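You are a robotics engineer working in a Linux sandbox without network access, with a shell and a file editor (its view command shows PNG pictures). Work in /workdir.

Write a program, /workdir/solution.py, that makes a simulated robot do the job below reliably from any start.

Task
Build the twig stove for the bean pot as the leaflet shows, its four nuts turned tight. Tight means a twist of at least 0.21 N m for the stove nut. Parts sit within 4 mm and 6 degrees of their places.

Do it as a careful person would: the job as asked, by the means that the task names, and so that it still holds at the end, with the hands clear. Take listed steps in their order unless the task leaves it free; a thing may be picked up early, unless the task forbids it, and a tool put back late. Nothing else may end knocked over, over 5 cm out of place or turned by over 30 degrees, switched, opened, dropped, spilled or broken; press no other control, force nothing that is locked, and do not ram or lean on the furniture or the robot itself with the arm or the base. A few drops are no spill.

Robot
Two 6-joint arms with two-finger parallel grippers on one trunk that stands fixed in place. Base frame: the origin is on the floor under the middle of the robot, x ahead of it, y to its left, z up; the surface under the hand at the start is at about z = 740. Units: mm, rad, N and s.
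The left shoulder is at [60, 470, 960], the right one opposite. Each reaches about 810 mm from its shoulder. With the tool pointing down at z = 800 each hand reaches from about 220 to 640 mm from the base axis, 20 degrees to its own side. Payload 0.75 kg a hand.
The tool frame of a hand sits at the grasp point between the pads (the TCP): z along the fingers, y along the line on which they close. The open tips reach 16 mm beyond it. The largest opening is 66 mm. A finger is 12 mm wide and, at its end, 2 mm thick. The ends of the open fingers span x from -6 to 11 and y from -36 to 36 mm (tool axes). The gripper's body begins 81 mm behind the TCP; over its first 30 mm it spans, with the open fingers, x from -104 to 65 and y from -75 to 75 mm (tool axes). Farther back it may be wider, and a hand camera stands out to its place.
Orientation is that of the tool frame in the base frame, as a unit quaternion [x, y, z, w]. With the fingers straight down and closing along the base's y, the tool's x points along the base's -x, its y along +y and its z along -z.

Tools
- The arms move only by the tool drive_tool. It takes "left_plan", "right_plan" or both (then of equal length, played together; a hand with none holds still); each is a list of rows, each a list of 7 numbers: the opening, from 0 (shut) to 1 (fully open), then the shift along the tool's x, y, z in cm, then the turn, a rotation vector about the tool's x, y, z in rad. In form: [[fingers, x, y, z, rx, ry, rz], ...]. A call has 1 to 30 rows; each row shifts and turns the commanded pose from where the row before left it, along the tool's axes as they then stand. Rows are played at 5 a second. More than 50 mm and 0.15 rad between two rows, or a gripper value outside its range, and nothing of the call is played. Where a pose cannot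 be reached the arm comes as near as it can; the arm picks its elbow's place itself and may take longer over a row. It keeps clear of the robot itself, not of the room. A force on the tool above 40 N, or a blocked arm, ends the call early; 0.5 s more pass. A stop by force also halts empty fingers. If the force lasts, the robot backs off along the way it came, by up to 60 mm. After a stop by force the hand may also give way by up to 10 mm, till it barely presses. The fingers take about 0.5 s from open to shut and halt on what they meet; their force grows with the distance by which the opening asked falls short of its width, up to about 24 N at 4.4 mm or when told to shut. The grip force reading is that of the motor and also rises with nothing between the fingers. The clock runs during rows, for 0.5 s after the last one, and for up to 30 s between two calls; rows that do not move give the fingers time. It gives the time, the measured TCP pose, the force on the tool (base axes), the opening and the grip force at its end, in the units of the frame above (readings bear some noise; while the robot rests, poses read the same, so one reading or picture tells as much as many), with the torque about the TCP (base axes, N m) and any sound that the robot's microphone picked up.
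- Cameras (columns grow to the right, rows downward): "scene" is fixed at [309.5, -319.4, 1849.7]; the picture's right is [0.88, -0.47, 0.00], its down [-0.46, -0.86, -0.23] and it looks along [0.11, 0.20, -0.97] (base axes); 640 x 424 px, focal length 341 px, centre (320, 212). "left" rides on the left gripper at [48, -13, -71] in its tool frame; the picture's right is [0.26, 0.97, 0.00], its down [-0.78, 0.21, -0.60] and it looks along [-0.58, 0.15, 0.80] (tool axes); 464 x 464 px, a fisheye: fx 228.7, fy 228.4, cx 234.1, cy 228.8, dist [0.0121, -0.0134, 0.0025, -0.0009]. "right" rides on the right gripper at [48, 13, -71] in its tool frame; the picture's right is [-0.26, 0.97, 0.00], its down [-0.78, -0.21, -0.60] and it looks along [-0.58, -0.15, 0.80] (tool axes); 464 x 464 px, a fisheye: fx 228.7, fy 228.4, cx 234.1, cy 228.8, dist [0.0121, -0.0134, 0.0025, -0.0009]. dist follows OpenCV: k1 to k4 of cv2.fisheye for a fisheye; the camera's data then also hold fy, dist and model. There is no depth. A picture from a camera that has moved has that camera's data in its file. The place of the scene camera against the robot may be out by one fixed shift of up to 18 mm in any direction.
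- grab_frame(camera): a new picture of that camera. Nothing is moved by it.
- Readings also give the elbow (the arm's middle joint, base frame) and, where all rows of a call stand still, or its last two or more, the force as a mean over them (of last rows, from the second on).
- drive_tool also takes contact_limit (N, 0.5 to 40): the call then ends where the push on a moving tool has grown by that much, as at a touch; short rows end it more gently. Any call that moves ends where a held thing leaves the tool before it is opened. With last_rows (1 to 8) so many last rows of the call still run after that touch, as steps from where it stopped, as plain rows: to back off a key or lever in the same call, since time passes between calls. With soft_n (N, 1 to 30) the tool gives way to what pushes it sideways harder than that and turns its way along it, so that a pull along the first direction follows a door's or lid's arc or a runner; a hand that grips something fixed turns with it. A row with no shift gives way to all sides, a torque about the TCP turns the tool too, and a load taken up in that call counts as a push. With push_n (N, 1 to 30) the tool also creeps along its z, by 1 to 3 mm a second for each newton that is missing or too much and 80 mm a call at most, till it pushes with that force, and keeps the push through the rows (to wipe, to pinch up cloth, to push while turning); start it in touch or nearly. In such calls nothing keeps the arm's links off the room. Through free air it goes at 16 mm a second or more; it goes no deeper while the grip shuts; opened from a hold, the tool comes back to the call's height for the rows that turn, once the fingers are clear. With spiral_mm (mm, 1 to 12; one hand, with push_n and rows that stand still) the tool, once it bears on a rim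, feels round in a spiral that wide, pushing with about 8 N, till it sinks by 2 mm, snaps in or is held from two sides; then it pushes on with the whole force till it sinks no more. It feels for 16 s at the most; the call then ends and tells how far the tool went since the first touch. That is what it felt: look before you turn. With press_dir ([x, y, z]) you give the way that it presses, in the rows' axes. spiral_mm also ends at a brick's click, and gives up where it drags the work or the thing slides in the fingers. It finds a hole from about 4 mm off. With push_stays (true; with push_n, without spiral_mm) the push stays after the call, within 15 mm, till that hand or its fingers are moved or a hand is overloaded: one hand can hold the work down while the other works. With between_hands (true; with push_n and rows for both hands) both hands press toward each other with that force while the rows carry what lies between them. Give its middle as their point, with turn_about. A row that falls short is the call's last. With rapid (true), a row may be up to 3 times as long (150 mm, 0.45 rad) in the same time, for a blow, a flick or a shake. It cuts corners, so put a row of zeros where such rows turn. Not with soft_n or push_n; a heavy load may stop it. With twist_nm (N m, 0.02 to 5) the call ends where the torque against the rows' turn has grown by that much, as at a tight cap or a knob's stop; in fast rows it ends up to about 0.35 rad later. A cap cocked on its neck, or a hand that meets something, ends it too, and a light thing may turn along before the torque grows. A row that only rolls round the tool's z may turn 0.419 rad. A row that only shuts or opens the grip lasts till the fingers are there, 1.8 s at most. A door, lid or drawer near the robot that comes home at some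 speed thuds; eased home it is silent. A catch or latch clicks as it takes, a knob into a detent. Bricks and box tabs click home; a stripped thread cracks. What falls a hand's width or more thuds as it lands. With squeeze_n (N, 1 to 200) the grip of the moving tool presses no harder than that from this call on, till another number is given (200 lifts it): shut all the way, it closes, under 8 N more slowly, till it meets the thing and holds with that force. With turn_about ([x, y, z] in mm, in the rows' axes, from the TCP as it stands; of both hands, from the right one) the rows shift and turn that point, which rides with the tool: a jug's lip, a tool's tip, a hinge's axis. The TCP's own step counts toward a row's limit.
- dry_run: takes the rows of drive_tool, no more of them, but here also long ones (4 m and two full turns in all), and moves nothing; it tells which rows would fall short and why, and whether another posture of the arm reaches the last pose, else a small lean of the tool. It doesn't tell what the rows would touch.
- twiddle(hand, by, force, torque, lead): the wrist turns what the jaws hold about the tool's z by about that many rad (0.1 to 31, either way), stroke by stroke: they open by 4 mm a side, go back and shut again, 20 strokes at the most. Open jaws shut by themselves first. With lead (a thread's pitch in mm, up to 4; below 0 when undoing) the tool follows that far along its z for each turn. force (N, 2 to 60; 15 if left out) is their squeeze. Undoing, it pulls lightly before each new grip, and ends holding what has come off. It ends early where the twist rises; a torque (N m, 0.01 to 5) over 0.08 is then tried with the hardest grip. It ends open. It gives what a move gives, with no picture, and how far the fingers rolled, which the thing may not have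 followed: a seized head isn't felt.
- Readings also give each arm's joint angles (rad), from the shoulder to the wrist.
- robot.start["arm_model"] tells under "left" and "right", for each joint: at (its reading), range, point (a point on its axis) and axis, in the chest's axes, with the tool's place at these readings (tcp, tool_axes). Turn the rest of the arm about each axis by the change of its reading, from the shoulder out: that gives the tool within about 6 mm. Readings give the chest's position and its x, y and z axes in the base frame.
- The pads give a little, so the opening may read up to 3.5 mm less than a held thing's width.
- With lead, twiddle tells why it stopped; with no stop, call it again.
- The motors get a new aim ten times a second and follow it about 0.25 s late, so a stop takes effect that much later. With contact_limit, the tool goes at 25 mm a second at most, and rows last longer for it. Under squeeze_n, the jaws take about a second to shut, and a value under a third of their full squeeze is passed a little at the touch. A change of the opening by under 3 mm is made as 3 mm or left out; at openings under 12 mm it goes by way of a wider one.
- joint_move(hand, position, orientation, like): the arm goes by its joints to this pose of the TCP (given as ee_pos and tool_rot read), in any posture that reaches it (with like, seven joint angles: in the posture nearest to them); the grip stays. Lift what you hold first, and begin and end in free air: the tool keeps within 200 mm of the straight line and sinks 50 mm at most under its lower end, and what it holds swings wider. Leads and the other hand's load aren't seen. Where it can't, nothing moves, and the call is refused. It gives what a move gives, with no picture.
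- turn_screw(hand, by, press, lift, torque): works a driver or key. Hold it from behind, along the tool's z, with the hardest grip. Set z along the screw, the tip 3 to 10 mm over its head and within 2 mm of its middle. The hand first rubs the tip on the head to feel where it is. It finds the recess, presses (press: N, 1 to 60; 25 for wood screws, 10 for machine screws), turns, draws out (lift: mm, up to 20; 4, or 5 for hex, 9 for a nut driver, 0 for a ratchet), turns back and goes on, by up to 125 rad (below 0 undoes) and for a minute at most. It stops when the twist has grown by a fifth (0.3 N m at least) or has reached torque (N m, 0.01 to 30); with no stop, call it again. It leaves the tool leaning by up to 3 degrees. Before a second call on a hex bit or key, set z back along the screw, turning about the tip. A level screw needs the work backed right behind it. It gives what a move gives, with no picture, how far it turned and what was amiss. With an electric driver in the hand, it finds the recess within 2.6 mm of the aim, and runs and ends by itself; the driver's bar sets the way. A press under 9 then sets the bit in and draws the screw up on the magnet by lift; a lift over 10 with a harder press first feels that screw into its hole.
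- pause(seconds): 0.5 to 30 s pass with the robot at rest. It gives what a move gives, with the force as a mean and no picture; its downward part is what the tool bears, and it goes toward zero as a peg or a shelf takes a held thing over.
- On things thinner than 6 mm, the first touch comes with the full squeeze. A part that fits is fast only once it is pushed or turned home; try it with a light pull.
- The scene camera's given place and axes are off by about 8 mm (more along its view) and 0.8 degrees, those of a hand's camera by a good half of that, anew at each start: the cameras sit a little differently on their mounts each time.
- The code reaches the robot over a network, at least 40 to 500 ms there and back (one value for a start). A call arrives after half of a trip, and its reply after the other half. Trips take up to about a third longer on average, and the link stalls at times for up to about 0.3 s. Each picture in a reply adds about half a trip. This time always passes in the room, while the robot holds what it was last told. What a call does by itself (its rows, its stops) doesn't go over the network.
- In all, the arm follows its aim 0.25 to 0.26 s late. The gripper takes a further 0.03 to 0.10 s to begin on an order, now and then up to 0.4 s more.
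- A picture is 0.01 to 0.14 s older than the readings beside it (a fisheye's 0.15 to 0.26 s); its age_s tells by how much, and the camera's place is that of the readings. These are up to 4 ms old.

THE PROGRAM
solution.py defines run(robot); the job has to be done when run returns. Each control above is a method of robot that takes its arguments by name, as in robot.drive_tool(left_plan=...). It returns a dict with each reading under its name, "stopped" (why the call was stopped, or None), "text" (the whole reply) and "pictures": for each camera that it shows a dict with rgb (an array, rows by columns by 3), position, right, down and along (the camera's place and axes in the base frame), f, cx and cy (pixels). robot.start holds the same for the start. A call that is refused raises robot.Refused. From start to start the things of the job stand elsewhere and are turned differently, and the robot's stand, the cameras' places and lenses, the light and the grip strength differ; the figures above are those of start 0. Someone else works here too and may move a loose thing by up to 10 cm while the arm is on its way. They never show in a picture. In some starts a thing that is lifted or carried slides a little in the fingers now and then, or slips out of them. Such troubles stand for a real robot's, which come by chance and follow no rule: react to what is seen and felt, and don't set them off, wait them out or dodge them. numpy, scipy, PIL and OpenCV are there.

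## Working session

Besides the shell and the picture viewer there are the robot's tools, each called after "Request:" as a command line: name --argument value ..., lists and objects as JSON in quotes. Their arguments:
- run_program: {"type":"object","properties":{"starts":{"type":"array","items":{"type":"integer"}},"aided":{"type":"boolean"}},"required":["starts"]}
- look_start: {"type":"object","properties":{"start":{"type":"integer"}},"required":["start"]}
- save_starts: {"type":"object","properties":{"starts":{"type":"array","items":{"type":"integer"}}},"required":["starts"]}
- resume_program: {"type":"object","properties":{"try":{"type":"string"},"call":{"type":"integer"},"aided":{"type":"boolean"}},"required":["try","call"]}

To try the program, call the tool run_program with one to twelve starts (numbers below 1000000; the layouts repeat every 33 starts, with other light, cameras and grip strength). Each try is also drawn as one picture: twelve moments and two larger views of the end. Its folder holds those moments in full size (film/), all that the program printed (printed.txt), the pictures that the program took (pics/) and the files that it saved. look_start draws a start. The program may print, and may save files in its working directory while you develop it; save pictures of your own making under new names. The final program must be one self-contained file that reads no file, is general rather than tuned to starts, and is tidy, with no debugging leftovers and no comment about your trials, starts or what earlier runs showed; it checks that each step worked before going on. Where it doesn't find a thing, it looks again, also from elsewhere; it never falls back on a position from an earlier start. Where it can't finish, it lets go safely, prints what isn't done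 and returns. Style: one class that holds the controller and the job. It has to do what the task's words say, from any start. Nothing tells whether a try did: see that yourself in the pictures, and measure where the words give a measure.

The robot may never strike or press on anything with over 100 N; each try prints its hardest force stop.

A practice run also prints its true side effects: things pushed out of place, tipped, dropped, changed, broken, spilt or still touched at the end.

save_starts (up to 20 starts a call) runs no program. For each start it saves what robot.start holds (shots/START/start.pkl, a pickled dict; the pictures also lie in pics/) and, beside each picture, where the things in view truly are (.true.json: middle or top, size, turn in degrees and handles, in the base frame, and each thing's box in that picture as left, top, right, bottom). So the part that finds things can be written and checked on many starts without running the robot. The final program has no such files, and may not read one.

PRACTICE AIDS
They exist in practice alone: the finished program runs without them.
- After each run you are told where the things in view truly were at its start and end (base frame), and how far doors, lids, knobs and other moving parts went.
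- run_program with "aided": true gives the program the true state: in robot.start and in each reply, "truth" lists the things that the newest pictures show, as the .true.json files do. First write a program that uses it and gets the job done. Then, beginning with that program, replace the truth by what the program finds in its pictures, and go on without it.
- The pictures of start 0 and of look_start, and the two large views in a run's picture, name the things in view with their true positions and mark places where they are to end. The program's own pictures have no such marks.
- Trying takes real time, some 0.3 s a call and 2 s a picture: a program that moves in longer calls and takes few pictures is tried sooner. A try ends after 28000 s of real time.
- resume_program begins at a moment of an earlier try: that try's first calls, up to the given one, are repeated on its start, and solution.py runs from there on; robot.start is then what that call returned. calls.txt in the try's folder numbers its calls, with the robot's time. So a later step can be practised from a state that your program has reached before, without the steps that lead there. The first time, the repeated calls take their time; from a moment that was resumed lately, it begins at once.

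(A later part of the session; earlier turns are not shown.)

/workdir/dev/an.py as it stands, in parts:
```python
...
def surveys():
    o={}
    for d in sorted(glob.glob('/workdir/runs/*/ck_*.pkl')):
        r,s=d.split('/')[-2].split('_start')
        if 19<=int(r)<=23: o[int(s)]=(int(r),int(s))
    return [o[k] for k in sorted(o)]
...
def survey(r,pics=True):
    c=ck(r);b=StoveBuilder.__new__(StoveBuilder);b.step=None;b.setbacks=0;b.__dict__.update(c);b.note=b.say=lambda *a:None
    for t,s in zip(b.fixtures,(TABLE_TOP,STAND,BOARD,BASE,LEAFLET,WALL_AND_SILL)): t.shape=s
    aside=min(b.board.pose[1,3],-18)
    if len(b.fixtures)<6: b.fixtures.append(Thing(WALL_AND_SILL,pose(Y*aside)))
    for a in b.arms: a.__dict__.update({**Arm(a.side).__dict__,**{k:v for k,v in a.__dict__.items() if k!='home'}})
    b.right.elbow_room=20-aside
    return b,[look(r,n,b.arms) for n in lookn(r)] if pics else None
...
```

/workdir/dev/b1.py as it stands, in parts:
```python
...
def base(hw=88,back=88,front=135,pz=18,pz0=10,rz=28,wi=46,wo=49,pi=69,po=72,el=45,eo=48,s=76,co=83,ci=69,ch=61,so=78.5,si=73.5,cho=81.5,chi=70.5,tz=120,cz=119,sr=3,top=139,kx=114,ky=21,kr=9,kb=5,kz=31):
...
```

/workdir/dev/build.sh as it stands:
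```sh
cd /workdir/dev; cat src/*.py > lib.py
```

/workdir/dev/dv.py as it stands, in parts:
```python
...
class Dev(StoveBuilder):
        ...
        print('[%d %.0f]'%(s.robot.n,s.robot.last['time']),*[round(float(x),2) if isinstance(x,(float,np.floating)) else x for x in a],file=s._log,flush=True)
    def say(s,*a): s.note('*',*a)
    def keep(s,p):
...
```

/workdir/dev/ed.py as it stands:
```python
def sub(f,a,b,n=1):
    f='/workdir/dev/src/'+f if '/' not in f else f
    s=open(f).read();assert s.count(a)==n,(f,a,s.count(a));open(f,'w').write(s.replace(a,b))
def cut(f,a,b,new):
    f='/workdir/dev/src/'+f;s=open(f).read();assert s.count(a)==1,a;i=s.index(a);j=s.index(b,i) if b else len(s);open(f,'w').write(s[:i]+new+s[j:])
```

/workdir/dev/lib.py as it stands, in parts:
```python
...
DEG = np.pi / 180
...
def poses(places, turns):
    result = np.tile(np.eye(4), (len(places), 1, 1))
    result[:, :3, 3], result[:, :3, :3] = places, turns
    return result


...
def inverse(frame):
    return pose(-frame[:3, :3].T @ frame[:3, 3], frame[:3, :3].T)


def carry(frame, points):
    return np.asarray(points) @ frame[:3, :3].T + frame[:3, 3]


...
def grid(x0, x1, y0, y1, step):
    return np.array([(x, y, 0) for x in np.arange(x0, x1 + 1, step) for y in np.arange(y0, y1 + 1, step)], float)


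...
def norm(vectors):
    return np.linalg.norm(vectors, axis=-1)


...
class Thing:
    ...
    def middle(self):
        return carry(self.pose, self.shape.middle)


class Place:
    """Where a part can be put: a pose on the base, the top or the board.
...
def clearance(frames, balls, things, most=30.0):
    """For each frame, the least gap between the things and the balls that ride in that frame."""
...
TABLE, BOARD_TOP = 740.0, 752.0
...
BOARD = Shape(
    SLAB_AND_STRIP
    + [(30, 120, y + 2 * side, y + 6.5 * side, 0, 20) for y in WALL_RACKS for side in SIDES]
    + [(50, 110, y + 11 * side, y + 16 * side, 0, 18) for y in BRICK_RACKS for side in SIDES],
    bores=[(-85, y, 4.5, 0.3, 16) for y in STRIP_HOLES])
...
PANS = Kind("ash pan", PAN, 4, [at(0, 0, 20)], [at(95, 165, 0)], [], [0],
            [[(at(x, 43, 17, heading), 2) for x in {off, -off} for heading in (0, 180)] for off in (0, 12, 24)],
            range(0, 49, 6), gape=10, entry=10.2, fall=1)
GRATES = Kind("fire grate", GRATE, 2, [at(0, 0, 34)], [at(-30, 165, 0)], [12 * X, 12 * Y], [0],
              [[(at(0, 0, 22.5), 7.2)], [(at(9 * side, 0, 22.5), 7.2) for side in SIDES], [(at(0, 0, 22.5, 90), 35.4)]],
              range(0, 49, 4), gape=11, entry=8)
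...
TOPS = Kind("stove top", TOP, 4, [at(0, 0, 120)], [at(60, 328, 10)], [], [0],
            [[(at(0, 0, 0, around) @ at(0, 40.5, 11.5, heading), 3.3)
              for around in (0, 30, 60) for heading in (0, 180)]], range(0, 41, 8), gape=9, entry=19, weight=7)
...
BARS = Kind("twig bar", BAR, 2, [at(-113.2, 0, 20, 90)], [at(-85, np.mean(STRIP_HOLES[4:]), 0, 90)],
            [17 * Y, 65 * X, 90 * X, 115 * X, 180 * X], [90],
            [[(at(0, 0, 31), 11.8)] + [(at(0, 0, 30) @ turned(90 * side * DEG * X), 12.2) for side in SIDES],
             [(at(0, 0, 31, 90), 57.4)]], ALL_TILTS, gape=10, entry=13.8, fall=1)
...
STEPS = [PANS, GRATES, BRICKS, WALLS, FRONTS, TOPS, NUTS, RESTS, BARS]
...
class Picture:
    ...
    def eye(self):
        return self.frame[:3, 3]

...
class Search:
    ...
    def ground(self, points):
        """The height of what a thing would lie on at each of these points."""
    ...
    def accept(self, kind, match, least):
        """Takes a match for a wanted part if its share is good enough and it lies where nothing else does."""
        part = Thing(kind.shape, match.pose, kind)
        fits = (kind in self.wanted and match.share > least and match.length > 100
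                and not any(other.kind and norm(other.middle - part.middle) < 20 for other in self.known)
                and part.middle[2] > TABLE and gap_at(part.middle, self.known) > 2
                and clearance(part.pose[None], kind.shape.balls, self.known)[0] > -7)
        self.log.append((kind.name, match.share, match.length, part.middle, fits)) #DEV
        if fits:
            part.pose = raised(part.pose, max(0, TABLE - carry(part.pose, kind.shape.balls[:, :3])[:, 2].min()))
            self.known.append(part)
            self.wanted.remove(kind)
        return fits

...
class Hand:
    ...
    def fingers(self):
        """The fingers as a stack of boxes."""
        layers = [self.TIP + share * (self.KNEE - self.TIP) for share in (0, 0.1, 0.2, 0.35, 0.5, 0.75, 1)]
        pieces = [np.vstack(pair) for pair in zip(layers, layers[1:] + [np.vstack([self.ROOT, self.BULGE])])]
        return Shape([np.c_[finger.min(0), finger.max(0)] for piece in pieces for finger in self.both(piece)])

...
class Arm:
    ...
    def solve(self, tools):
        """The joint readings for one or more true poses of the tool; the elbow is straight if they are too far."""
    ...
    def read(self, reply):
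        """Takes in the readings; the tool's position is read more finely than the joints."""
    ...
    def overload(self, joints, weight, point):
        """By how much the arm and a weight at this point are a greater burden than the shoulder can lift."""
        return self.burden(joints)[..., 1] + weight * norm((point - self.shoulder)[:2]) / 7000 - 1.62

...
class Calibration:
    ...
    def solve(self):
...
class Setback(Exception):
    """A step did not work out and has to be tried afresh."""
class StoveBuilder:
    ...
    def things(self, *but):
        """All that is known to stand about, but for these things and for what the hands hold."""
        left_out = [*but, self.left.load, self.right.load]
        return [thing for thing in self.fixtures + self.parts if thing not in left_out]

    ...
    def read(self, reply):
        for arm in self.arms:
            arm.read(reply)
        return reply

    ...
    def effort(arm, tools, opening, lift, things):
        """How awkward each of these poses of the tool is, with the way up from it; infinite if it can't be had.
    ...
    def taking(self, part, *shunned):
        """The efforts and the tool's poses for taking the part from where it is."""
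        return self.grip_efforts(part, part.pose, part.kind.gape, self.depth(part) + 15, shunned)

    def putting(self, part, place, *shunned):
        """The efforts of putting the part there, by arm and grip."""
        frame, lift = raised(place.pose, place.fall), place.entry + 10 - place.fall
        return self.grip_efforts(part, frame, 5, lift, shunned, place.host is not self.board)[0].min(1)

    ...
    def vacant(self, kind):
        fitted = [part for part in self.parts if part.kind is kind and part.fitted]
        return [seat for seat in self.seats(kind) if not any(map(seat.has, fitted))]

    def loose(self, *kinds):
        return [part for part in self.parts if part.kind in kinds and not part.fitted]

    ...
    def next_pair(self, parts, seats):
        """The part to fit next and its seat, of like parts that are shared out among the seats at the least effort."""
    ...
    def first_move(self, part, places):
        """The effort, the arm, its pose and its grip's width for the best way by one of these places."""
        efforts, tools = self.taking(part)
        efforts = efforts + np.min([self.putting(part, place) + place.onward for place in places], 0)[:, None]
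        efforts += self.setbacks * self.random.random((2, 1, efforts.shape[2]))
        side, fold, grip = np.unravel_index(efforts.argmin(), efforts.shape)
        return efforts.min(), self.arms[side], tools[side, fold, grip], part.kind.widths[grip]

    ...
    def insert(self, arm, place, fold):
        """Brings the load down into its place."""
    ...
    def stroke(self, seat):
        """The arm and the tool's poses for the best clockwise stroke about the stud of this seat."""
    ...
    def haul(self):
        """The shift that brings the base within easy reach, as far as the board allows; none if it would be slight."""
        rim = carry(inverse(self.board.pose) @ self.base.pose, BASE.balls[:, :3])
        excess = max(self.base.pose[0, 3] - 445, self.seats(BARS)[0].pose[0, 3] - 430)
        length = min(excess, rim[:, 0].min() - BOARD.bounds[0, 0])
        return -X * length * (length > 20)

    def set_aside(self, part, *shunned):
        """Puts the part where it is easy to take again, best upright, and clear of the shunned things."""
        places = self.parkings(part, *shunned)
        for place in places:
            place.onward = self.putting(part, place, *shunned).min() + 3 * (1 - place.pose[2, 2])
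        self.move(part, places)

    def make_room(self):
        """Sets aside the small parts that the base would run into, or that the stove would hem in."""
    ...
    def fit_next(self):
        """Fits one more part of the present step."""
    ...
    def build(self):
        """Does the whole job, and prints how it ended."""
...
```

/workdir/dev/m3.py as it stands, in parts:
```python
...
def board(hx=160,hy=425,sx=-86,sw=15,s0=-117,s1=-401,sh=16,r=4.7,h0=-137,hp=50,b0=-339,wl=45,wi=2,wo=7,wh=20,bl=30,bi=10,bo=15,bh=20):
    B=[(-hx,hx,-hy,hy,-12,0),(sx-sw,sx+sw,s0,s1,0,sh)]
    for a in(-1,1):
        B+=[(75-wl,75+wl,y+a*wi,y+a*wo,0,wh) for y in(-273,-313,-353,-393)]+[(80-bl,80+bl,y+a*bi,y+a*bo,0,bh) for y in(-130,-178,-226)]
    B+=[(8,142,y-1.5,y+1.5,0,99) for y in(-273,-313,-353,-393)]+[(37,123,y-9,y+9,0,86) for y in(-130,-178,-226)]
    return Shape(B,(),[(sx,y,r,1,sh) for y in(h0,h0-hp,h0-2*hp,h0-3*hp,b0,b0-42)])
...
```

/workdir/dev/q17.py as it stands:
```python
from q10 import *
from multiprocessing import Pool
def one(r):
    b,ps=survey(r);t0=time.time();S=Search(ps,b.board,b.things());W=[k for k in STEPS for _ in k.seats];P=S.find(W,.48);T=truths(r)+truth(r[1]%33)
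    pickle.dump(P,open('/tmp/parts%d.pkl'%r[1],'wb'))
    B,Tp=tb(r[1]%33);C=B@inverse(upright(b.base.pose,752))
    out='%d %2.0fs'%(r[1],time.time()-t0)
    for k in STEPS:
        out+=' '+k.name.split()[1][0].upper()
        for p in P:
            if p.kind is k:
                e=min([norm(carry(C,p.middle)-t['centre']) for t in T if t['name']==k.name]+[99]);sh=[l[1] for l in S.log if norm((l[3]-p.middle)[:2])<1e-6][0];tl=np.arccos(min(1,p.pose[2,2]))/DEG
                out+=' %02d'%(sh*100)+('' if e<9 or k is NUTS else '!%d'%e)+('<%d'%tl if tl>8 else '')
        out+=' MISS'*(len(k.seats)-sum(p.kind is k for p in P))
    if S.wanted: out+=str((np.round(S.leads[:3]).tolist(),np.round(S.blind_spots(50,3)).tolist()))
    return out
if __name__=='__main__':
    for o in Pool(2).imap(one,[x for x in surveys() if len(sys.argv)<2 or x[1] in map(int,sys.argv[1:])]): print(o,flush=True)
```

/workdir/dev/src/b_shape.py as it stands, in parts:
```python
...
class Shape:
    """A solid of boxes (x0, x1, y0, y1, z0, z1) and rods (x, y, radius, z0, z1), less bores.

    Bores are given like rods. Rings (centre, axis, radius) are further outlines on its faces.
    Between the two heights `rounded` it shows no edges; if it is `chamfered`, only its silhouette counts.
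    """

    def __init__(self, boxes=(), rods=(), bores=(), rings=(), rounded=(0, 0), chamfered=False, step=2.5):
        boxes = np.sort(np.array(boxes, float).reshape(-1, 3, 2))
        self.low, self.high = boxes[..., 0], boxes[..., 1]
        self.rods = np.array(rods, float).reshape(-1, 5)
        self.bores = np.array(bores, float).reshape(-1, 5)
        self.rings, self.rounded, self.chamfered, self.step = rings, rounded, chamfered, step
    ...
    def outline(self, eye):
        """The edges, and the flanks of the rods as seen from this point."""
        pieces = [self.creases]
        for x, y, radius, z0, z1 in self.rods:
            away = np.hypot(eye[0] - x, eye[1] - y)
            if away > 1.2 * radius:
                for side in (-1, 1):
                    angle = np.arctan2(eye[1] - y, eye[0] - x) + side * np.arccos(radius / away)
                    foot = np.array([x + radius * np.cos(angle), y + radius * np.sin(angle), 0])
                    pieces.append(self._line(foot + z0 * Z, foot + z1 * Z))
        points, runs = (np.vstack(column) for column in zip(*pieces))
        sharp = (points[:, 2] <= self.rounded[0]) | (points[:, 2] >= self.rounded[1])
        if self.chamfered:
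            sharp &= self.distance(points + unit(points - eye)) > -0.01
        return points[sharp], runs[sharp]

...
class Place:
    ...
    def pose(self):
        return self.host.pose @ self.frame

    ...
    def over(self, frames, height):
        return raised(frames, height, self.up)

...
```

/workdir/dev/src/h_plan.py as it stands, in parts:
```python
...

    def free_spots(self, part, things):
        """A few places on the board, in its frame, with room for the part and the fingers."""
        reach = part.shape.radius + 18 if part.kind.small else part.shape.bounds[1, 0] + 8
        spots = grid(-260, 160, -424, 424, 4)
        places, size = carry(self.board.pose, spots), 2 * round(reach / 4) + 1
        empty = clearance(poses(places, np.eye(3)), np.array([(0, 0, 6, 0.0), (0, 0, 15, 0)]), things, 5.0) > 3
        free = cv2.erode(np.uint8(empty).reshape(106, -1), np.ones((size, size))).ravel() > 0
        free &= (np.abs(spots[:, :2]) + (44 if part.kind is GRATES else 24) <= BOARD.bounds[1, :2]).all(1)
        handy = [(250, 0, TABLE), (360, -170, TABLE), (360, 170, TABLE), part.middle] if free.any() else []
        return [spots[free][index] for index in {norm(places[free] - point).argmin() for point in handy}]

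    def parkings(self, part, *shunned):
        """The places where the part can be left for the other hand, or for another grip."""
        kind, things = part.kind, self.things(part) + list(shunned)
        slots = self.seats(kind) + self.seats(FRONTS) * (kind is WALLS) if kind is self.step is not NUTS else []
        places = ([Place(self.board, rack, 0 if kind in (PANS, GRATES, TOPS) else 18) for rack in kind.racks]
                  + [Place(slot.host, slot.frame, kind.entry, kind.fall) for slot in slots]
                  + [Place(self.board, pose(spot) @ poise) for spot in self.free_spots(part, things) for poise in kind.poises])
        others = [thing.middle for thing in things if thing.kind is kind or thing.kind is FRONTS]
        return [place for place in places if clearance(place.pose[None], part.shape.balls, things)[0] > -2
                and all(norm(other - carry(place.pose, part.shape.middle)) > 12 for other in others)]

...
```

View /workdir/view/a.png

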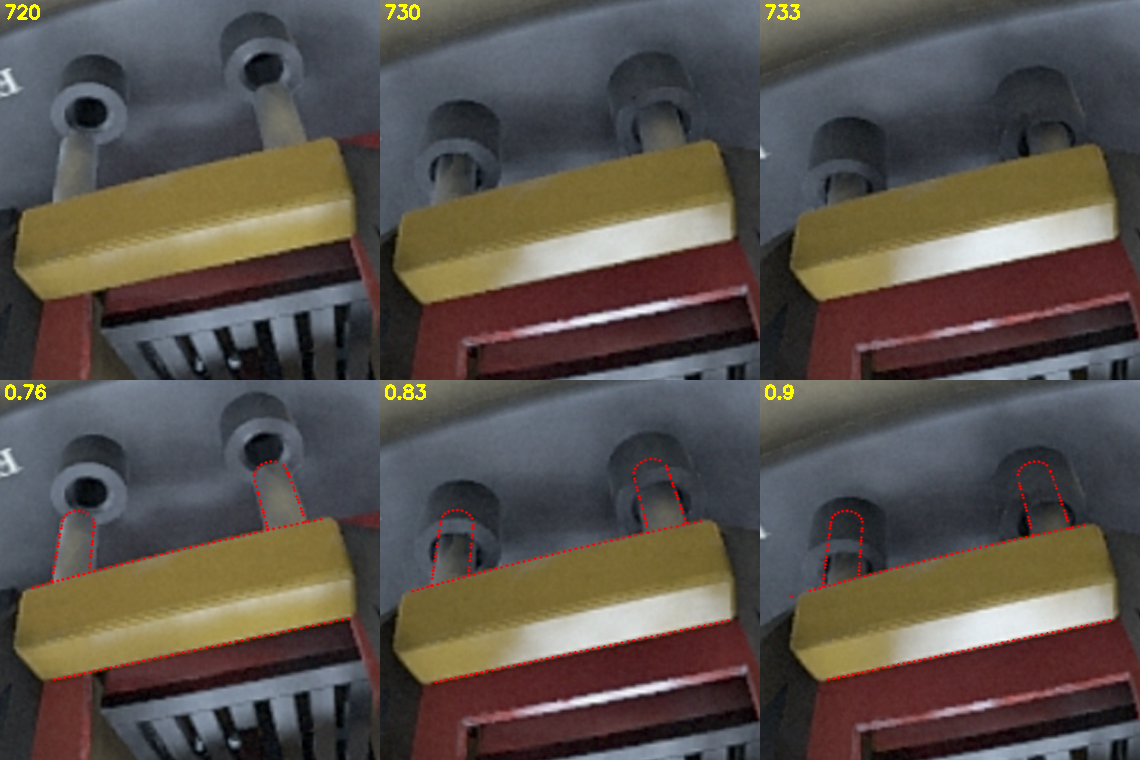

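```bash
cd /workdir/dev; python - <<'E'
from ed import sub
sub('b_shape.py','if self.chamfered:','if self.chamfered and norm(eye) < 165:')
sub('b_shape.py','if it is `chamfered`, only its silhouette counts.','if `chamfered`, only its silhouette counts close by.')
E
sh build.sh; python q17.py 34 45 55 60 62 | cut -c1-150; cat > q18.py <<'E'
from an import *
from multiprocessing import Pool
def load(r):
    b,_=survey(r,0);b.parts=pickle.load(open('/tmp/parts%d.pkl'%r[1],'rb'))
    for p in b.parts: p.kind=next(k for k in STEPS if k.name==p.kind.name);p.shape=p.kind.shape;p.fitted=False
    b.in_work=None
    return b
def one(r):
    b=load(r);t0=time.time();o=['%d'%r[1]]
    def move(part,places):
        c,a,t,w=b.first_move(part,places);L='Y' if part.kind is BARS else part.kind.name.split()[1][0].upper()
        if np.isinf(c): o.append('%s!!(%.0f)'%(L,b.taking(part)[0].min()));raise Setback()
        hold=inverse(t)@part.pose
        E=[b.effort(a,p.over(p.pose,p.fall)@part.kind.folds@inverse(hold),min(w+10,66),p.entry+10-p.fall,b.things(part)).min()+p.onward for p in places]
        p=places[int(np.argmin(E))];part.pose=p.pose
        o.append('%s%s%.0f%s%s'%(L,a.side[0],c,'~'*bool(p.onward),'?!'*bool(np.isinf(min(E)))))
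        if part.kind is TOPS: o[-1]+='[%.0f %.2f %.2f]'%(np.arccos(-t[2,2])/DEG,a.overload(a.solve(t),7,(t@hold)[:3,3]),min(a.overload(a.solve(p.pose@f@inverse(hold)),7,p.pose[:3,3]) for f in TOPS.folds))
    b.move=move;b.tighten=lambda n,s:o.append('t%d'%len(b.stroke(s)[1]));b.checkpoint=lambda *a:None
    try: b.make_room()
    except Setback: pass
    b.base.pose=pose(b.haul())@b.base.pose;o.append('|')
    for b.step in STEPS:
        while b.loose(b.step):
            try: b.fit_next()
            except Setback:
                p,s=b.next_pair(b.loose(b.step),b.vacant(b.step));p.pose=s.pose;p.fitted=True;o.append('XX')
    return ' '.join(x for x in o if x[2:] not in('0','1','2') or x[0]=='t' and int(x[1:])<8)+' %ds'%(time.time()-t0)
if __name__=='__main__':
    for o in Pool(2).imap(one,[x for x in surveys() if (len(sys.argv)<2 or x[1] in map(int,sys.argv[1:])) and x[1]!=63]): print(o,flush=True)
E
time python q18.py
```

```text
34 12s P 59 G 66 B 80 76 75 W 69 70 69 F 61 T 60 N 77 76 66<27 68<30 R 68 63 59 60 B 59<90
45 14s P 57 G 71 B 81 78 75 W 69 68 74 F 66 T 60 N 76 77 70 79 R 67 75 68 64 B 62<90
55 15s P 63 G 73 B 76 80 82 W 66 62 72 F 67 T 68 N 80 74 84 83 R 71 78 74 61 B 71
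60 13s P 55 G 65 B 78 78 77 W 62 59 62 F 58 T 68 N 80 78 74 72<27 R 75 65 71 63 B 59<89
62 22s P 59 G 69 B 67 73 74 W 53 49 52 F 45 T 65 N 72 75 68 66 R 68 66 58 49!99<91 B 56<15
33 Nl5~ Rr0~ | Gl3 Wr3 Tl2[32 -0.20 0.24] t29 t15 t29 13s
34 Y!!(1) | Br4~ Wr4 Wr5~ Tl1[16 -0.08 0.14] t29 t29 Yr3 11s
35 Nl4~ Rr0~ Rr0~ | Br7~ Wr5~ Wr5 Tl1[24 -0.13 0.16] t29 t29 Nl3 Rr7~ 22s
36 | Wr3 Wr3 Tl1[32 -0.15 0.22] t29 t29 t15 Rr7~ 13s
37 | Pl4~ Tl3[40 -0.21 0.28] t29 t29 t29 Yr4~ 17s
38 | Wr3 Tl1[32 -0.19 0.22] t15 t29 t29 9s
39 | Pl4~ Tl2[40 -0.25 0.28] t29 t29 t29 Nl4 t8 14s
40 Nl5~ Nl5~ | Br7~ Wr5~ Wr5 Tl1[16 -0.16 0.17] t29 t29 Nl3 16s
41 | Wr3 Wr5 Tl1[15 -0.46 0.17] t29 t29 Nl2?! Yr5~ 12s
42 Nr5~ Nl5~ | P!!(0) XX Gr4 Wr3 Tl3[40 -0.07 0.29] t29 t29 Nr4~ t29 18s
43 Rr0~ | Tl1[15 -0.10 0.19] t29 t29 t29 t29 14s
44 | Br4~ Wr4 Wr5~ Tl1[16 -0.28 0.12] t29 t29 Rr7~ Yr3 16s
45 | Wr3 Wr3 Tl1[24 -0.43 0.24] t29 t15 t29 Yr10~ Yr3 13s
46 Rr0~ | Wr3 Wr3 Tl1[24 -0.23 0.26] t29 t8 t29 13s
47 | Wr3 Wr5~ Tl1[16 -0.18 0.15] t29 t29 11s
48 | Wr3 Wr5 Tl1[16 -0.26 0.16] t29 t29 10s
49 | Gl3 Wr3 Tl2[32 -0.26 0.24] t29 t29 Nl7~ t29 Rr8~ 15s
50 Rr0~ | Wr5 Wr5~ Tl1[24 -0.15 0.19] t29 t29 Nl5 14s
51 Rr1~ | Wr3 Tl1[24 -0.13 0.18] t29 t29 Nl5~ t29 Yr5~ 19s
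52 | Gl3 Wr3 Tl2[32 -0.15 0.24] t29 t29 Nl4 t29 9s
53 Nl3~ Rr0~ | Wr5~ Wr5 Tl1[24 -0.14 0.16] t29 t29 Nl6~ Nl3 17s
54 | Wr3 Wr3 Tl1[24 -0.28 0.24] t29 t8 t29 Nl7~ t15 12s
55 Nr6~ Rr0~ | Pr3 Tl34~[40 -0.08 0.04] Tr27[24 0.13 -0.23] t29 t29 t29 18s
56 Rr0~ Rr0~ | Wr4 Wr4 Tl2[32 -0.08 0.25] t29 t29 Nl7~ 18s
57 | Pl5~ Tl2[32 -0.11 0.28] t29 t29 t29 t8 14s
58 Nl7~ | Wr3 Wr3 Tl1[24 -0.25 0.25] t29 t15 t29 11s
59 Nl5~ Rr0~ | Wr4 Wr5 Tl1[16 -0.12 0.17] t29 t29 Yr4~ 17s
60 | Wr3 Wr3 Tl1[24 -0.17 0.25] t29 t15 t8 t29 Yr10~ Yr3 13s
61 Nl5~ Rr0~ | B!!(3) XX B!!(0) XX Wr5~ Wr6 Tl1[32 -0.07 0.15] t29 t29 12s
62 Nl5~ | Br5~ Wr5~ Wr5 Tl1[24 -0.13 0.17] t29 t29 Nl3 R!!(inf) XX 15s
64 | Wr3 Wr4 Tl1[32 -0.09 0.22] t15 t29 t29 8s
65 N!!(inf) | Wr3 Wr5~ Tl1[16 -0.23 0.16] t29 t29 N!!(inf) XX 17s
real	4m0.864s
user	7m36.143s
sys	0m2.782s
```

```bash
cd /workdir/dev; cat > /tmp/e.py <<'E'
from ed import sub, cut
cut('h_plan.py','    def free_spots(','    def parkings(','''    def free_spots(self, part, things):
        """Some poses on the board, in its frame, with room for the part and the fingers."""
        spots = grid(-260, 160, -424, 424, 4)
        places = carry(self.board.pose, spots)
        empty = clearance(poses(places, np.eye(3)), np.array([(0, 0, 6, 0.0), (0, 0, 15, 0)]), things, 5.0) > 3
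        borne = (np.abs(spots[:, :2]) + (44 if part.kind is GRATES else 24) <= BOARD.bounds[1, :2]).all(1)
        around, found = grid(-120, 120, -120, 120, 4), []
        for poise in part.kind.poises:
            local = carry(inverse(poise), around + carry(poise, part.shape.middle))
            needed = norm(local - np.clip(local, *part.shape.bounds)) < (16 if part.kind.small else 8)
            free = borne & (cv2.erode(np.uint8(empty).reshape(106, -1), np.uint8(needed).reshape(61, 61)).ravel() > 0)
            handy = [(250, 90, TABLE), (250, -90, TABLE), (400, -200, TABLE), (380, 200, TABLE), part.middle]
            chosen = {norm(places[free] - point).argmin() for point in handy if free.any()}
            found += [pose(spots[free][index]) @ poise for index in chosen]
        return found

''')
sub('h_plan.py','[Place(self.board, pose(spot) @ poise) for spot in self.free_spots(part, things) for poise in kind.poises]','[Place(self.board, spot) for spot in self.free_spots(part, things)]')
E
python - < /tmp/e.py; sh build.sh; sed -i "s/        if part.kind is TOPS: o/        if p.onward: o[-1]+=str(carry(inverse(b.board.pose),part.middle)[:2].round().astype(int).tolist())\n        if part.kind is TOPS: o/" q18.py; python q18.py 34 42 55 61 65 35 45 60 57 37; cat > /tmp/e.py <<'E'
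from q18 import *
for s in (42,65,61):
    r=[x for x in surveys() if x[1]==s][0];b=load(r)
    print(s,[(p.kind.name.split()[1],carry(inverse(b.board.pose),p.middle).round().astype(int).tolist()) for p in b.parts if p.kind.small or p.kind in (PANS,GRATES)])
E
python - < /tmp/e.py
```

```text
34 Yr7~[-136, -244] | Br4~[-136, 144] Wr4 Wr5~[-67, 1] Tl1[16 -0.08 0.14] t29 t29 Yr5 24s
35 Nl4~[-108, 208] Rr0~[-85, -235] Rr0~[-85, -285] | Br5~[-136, 124] Wr5~[-100, -1] Wr5 Tl1[24 -0.13 0.16] t29 t29 Nl3 Rr7~[-28, -188] Rr3 31s
37 | Pl4~[-136, 200] Tl3[40 -0.21 0.28] t29 t29 t29 Yr4~[-85, -360] 19s
42 Nr4~[-136, 196] Nl5~[-136, 236] | P!!(0) XX Gr4 Wr3 Tl3[40 -0.07 0.29] t29 t29 t29 20s
45 | Wr3 Wr3 Tl1[24 -0.43 0.24] t29 t15 t29 Yr12~[-20, -400] Yr5 22s
55 Nr8~[-92, 128] Rr0~[-85, -285] | Pr3 Tl32~[-8, 212][32 -0.14 -0.05] Tr28[40 0.14 -0.33] t29 t29 t29 25s
57 | Pl4~[-136, 100] Tl2[32 -0.11 0.28] t29 t29 t29 t8 17s
60 | Wr3 Wr3 Tl1[24 -0.17 0.25] t29 t15 t8 t29 Yr11~[-16, -380] Yr5 21s
61 Nl5~[-136, 176] Rr0~[-85, -185] | Br7~[-136, 120] Br9~[-136, 120] Bl4 Wr5~[-100, -3] Wr6 Tl1[32 -0.07 0.15] t29 t29 20s
65 N!!(inf) | Wr3 Wr5~[-15, 0] Tl1[16 -0.23 0.16] t29 t29 N!!(inf) XX 21s
42 [('grate', [-30, 165, 14]), ('pan', [82, 147, 10]), ('nut', [-70, 256, 8]), ('nut', [-173, 39, -2]), ('nut', [-114, 80, 8]), ('nut', [-153, 439, 2]), ('bar', [-121, -212, 17]), ('rest', [-156, -235, 22]), ('rest', [-34, -311, 22]), ('rest', [-159, -345, 22]), ('rest', [-17, -163, 22])]
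65 [('grate', [-30, 165, 16]), ('pan', [95, 165, 8]), ('nut', [-106, 157, 8]), ('nut', [-157, 141, 7]), ('nut', [-150, 278, 7]), ('bar', [-141, -233, 17]), ('nut', [-64, -60, 7]), ('rest', [-56, -159, 24]), ('rest', [-53, -359, 23]), ('rest', [-108, -436, 11]), ('rest', [-125, -139, 22])]
61 [('grate', [-30, 166, 14]), ('pan', [96, 166, 9]), ('nut', [-156, 56, 9]), ('nut', [-170, 234, 0]), ('nut', [-137, 309, 8]), ('rest', [-126, -27, 24]), ('bar', [13, -424, 17]), ('rest', [149, -137, 21]), ('rest', [-1, -159, 23]), ('rest', [-40, -345, 23])]
```

```bash
cd /workdir/dev; cat > /tmp/e.py <<'E'
from ed import sub, cut
sub('d_wsearch.py','and part.middle[2] > TABLE and','and part.middle[2] > self.ground(part.middle[None])[0] and')
sub('j_job.py','''        """Puts the part where it is easy to take again, best upright, and clear of the shunned things."""''','''        """Puts the part clear of the shunned things; best upright, and off the middle, where parts change hands."""''')
sub('j_job.py','''            place.onward = self.putting(part, place, *shunned).min() + 3 * (1 - place.pose[2, 2])
''','''            place.onward = (self.putting(part, place, *shunned).min() + 3 * (1 - place.pose[2, 2])
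                            + 3 * (abs(place.pose[1, 3]) < 165))
''')
E
python - < /tmp/e.py; sh build.sh; python q17.py 65 | cut -c1-150; python q18.py 42 55 61 65; python - <<'E'
s=open('/workdir/dev/dv.py').read()
s=s.replace('''    def say(s,*a)''','''        if a[0]=='SETBACK':
            s._sb=getattr(s,'_sb',0)+1
            if s._sb>s.MOST: raise SystemExit('too many setbacks')
    MOST=7
    def say(s,*a)''')
open('/workdir/dev/dv.py','w').write(s)
E
cat > /workdir/dev/stub_part.py <<'E'
import sys,time
sys.path.insert(0,'/workdir/dev')
from dv import *
import lib
lib.print=lambda *a:None
class Part(Dev):
    def assemble(s,kinds): return super().assemble(kinds[:10])
def run(robot):
    try: Part(robot).build()
    except SystemExit as x: print(x)
E
cp stub_part.py /workdir/solution.py
```

```text
65 21s P 53 G 60 B 64 68 67 W 56 58 58 F 58 T 61 N 83 73<28 75 71 R 68 58 62 55 B 85
42 Nl6~[-104, 308] Nl5~[-128, 284] | Pl5~[-136, 140] Gr4 Wr3 Tl3[40 -0.07 0.29] t29 t29 Nl4~[-136, 196] t29 23s
55 Nr8~[-20, -124] Rr0~[-85, -285] | Pr3 Tl32~[-4, 184][32 -0.14 0.04] Tr25[24 0.13 -0.27] t29 t29 t29 20s
61 Nl5~[-136, 176] Rr0~[-85, -235] | Br7~[-136, 120] Br9~[-136, 120] Bl4 Wr5~[-100, -3] Wr6 Tl1[32 -0.07 0.15] t29 t29 17s
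65 | Wr3 Wr5~[-15, 0] Tl1[16 -0.23 0.16] t29 t29 10s
```

Request:
run_program --starts '[34,35,37,42,43,51,61]' --aided true

```text
start 34: the program ran to its end; ended at 286 s after 122 calls; force stops 0; side effects: none; picture: runs/049_start34/film.png
truly, at the start (base frame, mm): stove base middle [469.0, -8.0, 821.0], turned -90.0 degrees; ash pan middle [527.0, 157.0, 763.0], turned -90.0 degrees; fire grate middle [402.0, 157.0, 766.0], turned -90.0 degrees; fire brick middle [512.0, -138.0, 795.0], turned 0.0 degrees; fire brick middle [512.0, -186.0, 795.0], turned 0.0 degrees; fire brick middle [512.0, -234.0, 795.0], turned 0.0 degrees; stove wall middle [507.0, -401.0, 801.0], turned 0.0 degrees; stove wall middle [507.0, -361.0, 801.0], turned 0.0 degrees; stove wall middle [507.0, -321.0, 801.0], turned 0.0 degrees; stove front middle [507.0, -281.0, 801.0], turned 0.0 degrees; stove top middle [492.0, 320.0, 771.0], turned -90.0 degrees; pot rest middle [260.0, 81.0, 762.0], turned -30.0 degrees; pot rest middle [291.0, -196.0, 774.0], turned -132.0 degrees; pot rest middle [414.0, -273.0, 774.0], turned -104.0 degrees; pot rest middle [413.0, -333.0, 774.0], turned 106.0 degrees; twig bar middle [273.0, -108.0, 758.0], turned 4.0 degrees
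truly, at the end (base frame, mm): stove base middle [469.0, -8.0, 821.0], turned -90.0 degrees; ash pan middle [528.0, 169.0, 763.0], turned -86.0 degrees; fire grate middle [402.0, 157.0, 766.0], turned -90.0 degrees; fire brick middle [512.0, -138.0, 795.0], turned 0.0 degrees; fire brick middle [512.0, -186.0, 795.0], turned 0.0 degrees; fire brick middle [512.0, -234.0, 795.0], turned 0.0 degrees; stove wall middle [507.0, -401.0, 801.0], turned 0.0 degrees; stove wall middle [507.0, -361.0, 801.0], turned 0.0 degrees; stove wall middle [507.0, -321.0, 801.0], turned 0.0 degrees; stove front middle [507.0, -281.0, 801.0], turned 0.0 degrees; stove top middle [492.0, 320.0, 771.0], turned -90.0 degrees; pot rest middle [260.0, 81.0, 762.0], turned -30.0 degrees; pot rest middle [291.0, -196.0, 774.0], turned -132.0 degrees; pot rest middle [414.0, -273.0, 774.0], turned -104.0 degrees; pot rest middle [413.0, -333.0, 774.0], turned 106.0 degrees; twig bar middle [278.0, -109.0, 758.0], turned 2.0 degrees
too many setbacks

start 35: the program ran to its end; ended at 698 s after 341 calls; force stops 0; side effects: none; picture: runs/049_start35/film.png
truly, at the start (base frame, mm): stove base middle [519.0, -8.0, 821.0], turned -90.0 degrees; ash pan middle [577.0, 157.0, 763.0], turned -90.0 degrees; fire grate middle [452.0, 157.0, 766.0], turned -90.0 degrees; fire brick middle [562.0, -138.0, 795.0], turned 0.0 degrees; fire brick middle [562.0, -186.0, 795.0], turned 0.0 degrees; fire brick middle [562.0, -234.0, 795.0], turned 0.0 degrees; stove wall middle [557.0, -401.0, 801.0], turned 0.0 degrees; stove wall middle [557.0, -361.0, 801.0], turned 0.0 degrees; stove wall middle [557.0, -321.0, 801.0], turned 0.0 degrees; stove front middle [557.0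, -281.0, 801.0], turned 0.0 degrees; stove top middle [542.0, 320.0, 771.0], turned -90.0 degrees; pot rest middle [360.0, -48.0, 774.0], turned 103.0 degrees; pot rest middle [314.0, -29.0, 762.0], turned 118.0 degrees; pot rest middle [596.0, -466.0, 749.0], turned 0.0 degrees; pot rest middle [364.0, -344.0, 774.0], turned 6.0 degrees; twig bar middle [326.0, -386.0, 764.0], turned -170.0 degrees
truly, at the end (base frame, mm): stove base middle [450.0, -23.0, 821.0], turned -91.0 degrees; ash pan middle [474.0, -24.0, 783.0], turned -90.0 degrees; fire grate middle [474.0, -24.0, 801.0], turned -90.0 degrees; fire brick middle [561.0, -138.0, 795.0], turned 0.0 degrees; fire brick middle [531.0, -25.0, 815.0], turned 89.0 degrees; fire brick middle [472.0, -83.0, 815.0], turned 0.0 degrees; stove wall middle [556.0, -401.0, 801.0], turned 0.0 degrees; stove wall middle [556.0, -361.0, 801.0], turned 0.0 degrees; stove wall middle [556.0, -321.0, 801.0], turned 0.0 degrees; stove front middle [556.0, -281.0, 801.0], turned 0.0 degrees; stove top middle [541.0, 320.0, 771.0], turned -90.0 degrees; pot rest middle [396.0, -243.0, 777.0], turned -146.0 degrees; pot rest middle [397.0, -292.0, 777.0], turned 81.0 degrees; pot rest middle [596.0, -466.0, 749.0], turned 0.0 degrees; pot rest middle [363.0, -344.0, 774.0], turned 6.0 degrees; twig bar middle [328.0, -401.0, 758.0], turned 177.0 degrees
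too many setbacks

start 37: the program ran to its end; ended at 783 s after 412 calls; force stops 0; side effects: stove wall0 is still touched; picture: runs/049_start37/film.png
truly, at the start (base frame, mm): stove base middle [419.0, -108.0, 821.0], turned -90.0 degrees; ash pan middle [477.0, 57.0, 763.0], turned -90.0 degrees; fire grate middle [352.0, 57.0, 766.0], turned -90.0 degrees; fire brick middle [462.0, -238.0, 795.0], turned 0.0 degrees; fire brick middle [462.0, -286.0, 795.0], turned 0.0 degrees; fire brick middle [462.0, -334.0, 795.0], turned 0.0 degrees; stove wall middle [457.0, -501.0, 801.0], turned 0.0 degrees; stove wall middle [457.0, -461.0, 801.0], turned 0.0 degrees; stove wall middle [457.0, -421.0, 801.0], turned 0.0 degrees; stove front middle [457.0, -381.0, 801.0], turned 0.0 degrees; stove top middle [442.0, 220.0, 771.0], turned -90.0 degrees; pot rest middle [329.0, -506.0, 774.0], turned 131.0 degrees; pot rest middle [387.0, -296.0, 774.0], turned 177.0 degrees; pot rest middle [347.0, -366.0, 774.0], turned -167.0 degrees; pot rest middle [208.0, -193.0, 762.0], turned -162.0 degrees; twig bar middle [253.0, -233.0, 770.0], turned -63.0 degrees
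truly, at the end (base frame, mm): stove base middle [418.0, -108.0, 821.0], turned -90.0 degrees; ash pan middle [443.0, -107.0, 783.0], turned 0.0 degrees; fire grate middle [443.0, -107.0, 801.0], turned -90.0 degrees; fire brick middle [502.0, -108.0, 815.0], turned -90.0 degrees; fire brick middle [442.0, -49.0, 815.0], turned -180.0 degrees; fire brick middle [441.0, -168.0, 815.0], turned 0.0 degrees; stove wall middle [453.0, -499.0, 839.0], turned 0.0 degrees; stove wall middle [443.0, -30.0, 821.0], turned 176.0 degrees; stove wall middle [443.0, -184.0, 821.0], turned -180.0 degrees; stove front middle [457.0, -380.0, 801.0], turned 0.0 degrees; stove top middle [442.0, 220.0, 771.0], turned -90.0 degrees; pot rest middle [329.0, -506.0, 774.0], turned 131.0 degrees; pot rest middle [387.0, -296.0, 774.0], turned 177.0 degrees; pot rest middle [347.0, -366.0, 774.0], turned -167.0 degrees; pot rest middle [208.0, -193.0, 762.0], turned -162.0 degrees; twig bar middle [253.0, -233.0, 770.0], turned -63.0 degrees
too many setbacks

start 42: the program ran to its end; ended at 1102 s after 592 calls; force stops 0; side effects: stove wall3 is still touched; picture: runs/049_start42/film.png
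truly, at the start (base frame, mm): stove base middle [519.0, -108.0, 821.0], turned -90.0 degrees; ash pan middle [564.0, 39.0, 763.0], turned -4.0 degrees; fire grate middle [452.0, 57.0, 766.0], turned -90.0 degrees; fire brick middle [562.0, -238.0, 795.0], turned 0.0 degrees; fire brick middle [562.0, -286.0, 795.0], turned 0.0 degrees; fire brick middle [562.0, -334.0, 795.0], turned 0.0 degrees; stove wall middle [557.0, -501.0, 801.0], turned 0.0 degrees; stove wall middle [557.0, -461.0, 801.0], turned 0.0 degrees; stove wall middle [557.0, -421.0, 801.0], turned 0.0 degrees; stove front middle [557.0, -381.0, 801.0], turned 0.0 degrees; stove top middle [542.0, 220.0, 771.0], turned -90.0 degrees; pot rest middle [465.0, -271.0, 774.0], turned 17.0 degrees; pot rest middle [326.0, -343.0, 774.0], turned 45.0 degrees; pot rest middle [447.0, -418.0, 774.0], turned -20.0 degrees; pot rest middle [323.0, -452.0, 774.0], turned 15.0 degrees; twig bar middle [360.0, -321.0, 770.0], turned 91.0 degrees
truly, at the end (base frame, mm): stove base middle [439.0, -115.0, 821.0], turned -93.0 degrees; ash pan middle [463.0, -118.0, 783.0], turned 87.0 degrees; fire grate middle [464.0, -119.0, 801.0], turned -93.0 degrees; fire brick middle [460.0, -175.0, 815.0], turned 177.0 degrees; fire brick middle [521.0, -119.0, 815.0], turned 87.0 degrees; fire brick middle [466.0, -72.0, 814.0], turned 177.0 degrees; stove wall middle [458.0, -191.0, 821.0], turned 177.0 degrees; stove wall middle [467.0, -41.0, 821.0], turned -3.0 degrees; stove wall middle [483.0, 13.0, 764.0], turned -1.0 degrees; stove front middle [358.0, -60.0, 836.0], turned -2.0 degrees; stove top middle [542.0, 220.0, 771.0], turned -90.0 degrees; pot rest middle [465.0, -271.0, 774.0], turned 17.0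 degrees; pot rest middle [326.0, -343.0, 774.0], turned 45.0 degrees; pot rest middle [447.0, -418.0, 774.0], turned -20.0 degrees; pot rest middle [323.0, -452.0, 774.0], turned 15.0 degrees; twig bar middle [360.0, -321.0, 770.0], turned 91.0 degrees
too many setbacks

start 43: the program ran to its end; ended at 645 s after 394 calls; force stops 0; side effects: none; picture: runs/049_start43/film.png
truly, at the start (base frame, mm): stove base middle [400.0, -96.0, 821.0], turned 92.0 degrees; ash pan middle [477.0, 57.0, 763.0], turned -90.0 degrees; fire grate middle [352.0, 57.0, 766.0], turned -90.0 degrees; fire brick middle [462.0, -238.0, 795.0], turned 0.0 degrees; fire brick middle [462.0, -286.0, 795.0], turned 0.0 degrees; fire brick middle [462.0, -334.0, 795.0], turned 0.0 degrees; stove wall middle [457.0, -501.0, 801.0], turned 0.0 degrees; stove wall middle [457.0, -461.0, 801.0], turned 0.0 degrees; stove wall middle [457.0, -421.0, 801.0], turned 0.0 degrees; stove front middle [457.0, -381.0, 801.0], turned 0.0 degrees; stove top middle [442.0, 220.0, 771.0], turned -90.0 degrees; pot rest middle [328.0, -479.0, 774.0], turned 89.0 degrees; pot rest middle [389.0, -227.0, 774.0], turned 63.0 degrees; pot rest middle [259.0, -88.0, 774.0], turned -7.0 degrees; pot rest middle [395.0, -529.0, 774.0], turned -67.0 degrees; twig bar middle [259.0, -461.0, 770.0], turned 28.0 degrees
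truly, at the end (base frame, mm): stove base middle [344.0, -103.0, 821.0], turned 94.0 degrees; ash pan middle [322.0, -103.0, 783.0], turned -85.0 degrees; fire grate middle [321.0, -102.0, 801.0], turned -85.0 degrees; fire brick middle [325.0, -163.0, 815.0], turned 5.0 degrees; fire brick middle [262.0, -110.0, 815.0], turned 94.0 degrees; stove wall middle [326.0, -179.0, 821.0], turned -176.0 degrees; stove front middle [396.0, -99.0, 821.0], turned 94.0 degrees; stove top middle [322.0, -106.0, 881.0], turned 4.0 degrees; pot rest middle [328.0, -479.0, 774.0], turned 89.0 degrees; pot rest middle [297.0, -344.0, 777.0], turned 63.0 degrees; pot rest middle [296.0, -293.0, 777.0], turned 155.0 degrees; pot rest middle [395.0, -529.0, 774.0], turned -67.0 degrees; twig bar middle [259.0, -461.0, 770.0], turned 28.0 degrees; stove nut middle [303.0, 262.0, 759.0], turned 44.0 degrees; stove nut middle [277.0, 331.0, 750.0], turned -151.0 degrees; stove nut middle [234.0, 90.0, 759.0], turned -62.0 degrees

start 51: the program ran to its end; ended at 585 s after 361 calls; force stops 0; side effects: none; picture: runs/049_start51/film.png
truly, at the start (base frame, mm): stove base middle [391.0, -56.0, 816.0], turned -91.0 degrees; ash pan middle [572.0, 102.0, 763.0], turned -89.0 degrees; fire grate middle [447.0, 100.0, 766.0], turned -89.0 degrees; fire brick middle [562.0, -193.0, 795.0], turned 1.0 degrees; fire brick middle [562.0, -241.0, 795.0], turned 1.0 degrees; fire brick middle [563.0, -289.0, 795.0], turned 1.0 degrees; stove wall middle [561.0, -456.0, 801.0], turned 1.0 degrees; stove wall middle [560.0, -416.0, 801.0], turned 1.0 degrees; stove wall middle [559.0, -376.0, 801.0], turned 1.0 degrees; stove front middle [559.0, -336.0,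 801.0], turned 1.0 degrees; stove top middle [535.0, 265.0, 771.0], turned -89.0 degrees; pot rest middle [325.0, -353.0, 774.0], turned -37.0 degrees; pot rest middle [521.0, -501.0, 762.0], turned -163.0 degrees; pot rest middle [473.0, -178.0, 774.0], turned -61.0 degrees; pot rest middle [585.0, -70.0, 774.0], turned -61.0 degrees; twig bar middle [644.0, -267.0, 764.0], turned 53.0 degrees
truly, at the end (base frame, mm): stove base middle [391.0, -55.0, 816.0], turned -91.0 degrees; ash pan middle [417.0, -56.0, 779.0], turned -91.0 degrees; fire grate middle [416.0, -57.0, 797.0], turned -91.0 degrees; fire brick middle [472.0, -58.0, 815.0], turned 89.0 degrees; fire brick middle [414.0, -116.0, 811.0], turned -1.0 degrees; stove wall middle [413.0, -131.0, 817.0], turned 179.0 degrees; stove wall middle [488.0, -57.0, 822.0], turned 89.0 degrees; stove wall middle [416.0, 20.0, 817.0], turned -1.0 degrees; stove top middle [410.0, -56.0, 877.0], turned -91.0 degrees; pot rest middle [325.0, -353.0, 774.0], turned -37.0 degrees; pot rest middle [521.0, -501.0, 762.0], turned -163.0 degrees; pot rest middle [474.0, -178.0, 774.0], turned -61.0 degrees; pot rest middle [397.0, -250.0, 777.0], turned 29.0 degrees; twig bar middle [632.0, -259.0, 758.0], turned 38.0 degrees; stove nut middle [299.0, 284.0, 753.0], turned -93.0 degrees; stove nut middle [415.0, 205.0, 759.0], turned 19.0 degrees

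start 61: the program ran to its end; ended at 622 s after 300 calls; force stops 0; side effects: none; picture: runs/049_start61/film.png
truly, at the start (base frame, mm): stove base middle [558.0, 21.0, 821.0], turned -92.0 degrees; ash pan middle [621.0, 184.0, 763.0], turned -92.0 degrees; fire grate middle [496.0, 187.0, 766.0], turned -92.0 degrees; fire brick middle [598.0, -111.0, 795.0], turned -2.0 degrees; fire brick middle [596.0, -159.0, 795.0], turned -2.0 degrees; fire brick middle [595.0, -207.0, 795.0], turned -2.0 degrees; stove wall middle [585.0, -373.0, 801.0], turned -2.0 degrees; stove wall middle [586.0, -333.0, 801.0], turned -2.0 degrees; stove wall middle [587.0, -293.0, 801.0], turned -2.0 degrees; stove front middle [589.0, -253.0, 801.0], turned -2.0 degrees; stove top middle [591.0, 348.0, 771.0], turned -92.0 degrees; pot rest middle [516.0, -137.0, 774.0], turned -151.0 degrees; pot rest middle [396.0, -2.0, 774.0], turned -82.0 degrees; pot rest middle [666.0, -121.0, 774.0], turned 162.0 degrees; pot rest middle [471.0, -320.0, 774.0], turned 63.0 degrees; twig bar middle [521.0, -402.0, 770.0], turned -11.0 degrees
truly, at the end (base frame, mm): stove base middle [488.0, 36.0, 821.0], turned -99.0 degrees; ash pan middle [511.0, 32.0, 783.0], turned -99.0 degrees; fire grate middle [512.0, 33.0, 801.0], turned 81.0 degrees; fire brick middle [519.0, 92.0, 815.0], turned -9.0 degrees; fire brick middle [501.0, -26.0, 815.0], turned -9.0 degrees; fire brick middle [594.0, -206.0, 795.0], turned -2.0 degrees; stove wall middle [584.0, -373.0, 801.0], turned -2.0 degrees; stove wall middle [586.0, -333.0, 801.0], turned -2.0 degrees; stove wall middle [587.0, -293.0, 801.0], turned -2.0 degrees; stove front middle [588.0, -253.0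, 801.0], turned -2.0 degrees; stove top middle [590.0, 348.0, 771.0], turned -92.0 degrees; pot rest middle [515.0, -137.0, 774.0], turned -151.0 degrees; pot rest middle [430.0, -210.0, 777.0], turned 24.0 degrees; pot rest middle [666.0, -120.0, 774.0], turned 162.0 degrees; pot rest middle [470.0, -320.0, 774.0], turned 63.0 degrees; twig bar middle [521.0, -401.0, 770.0], turned -11.0 degrees
too many setbacks
```

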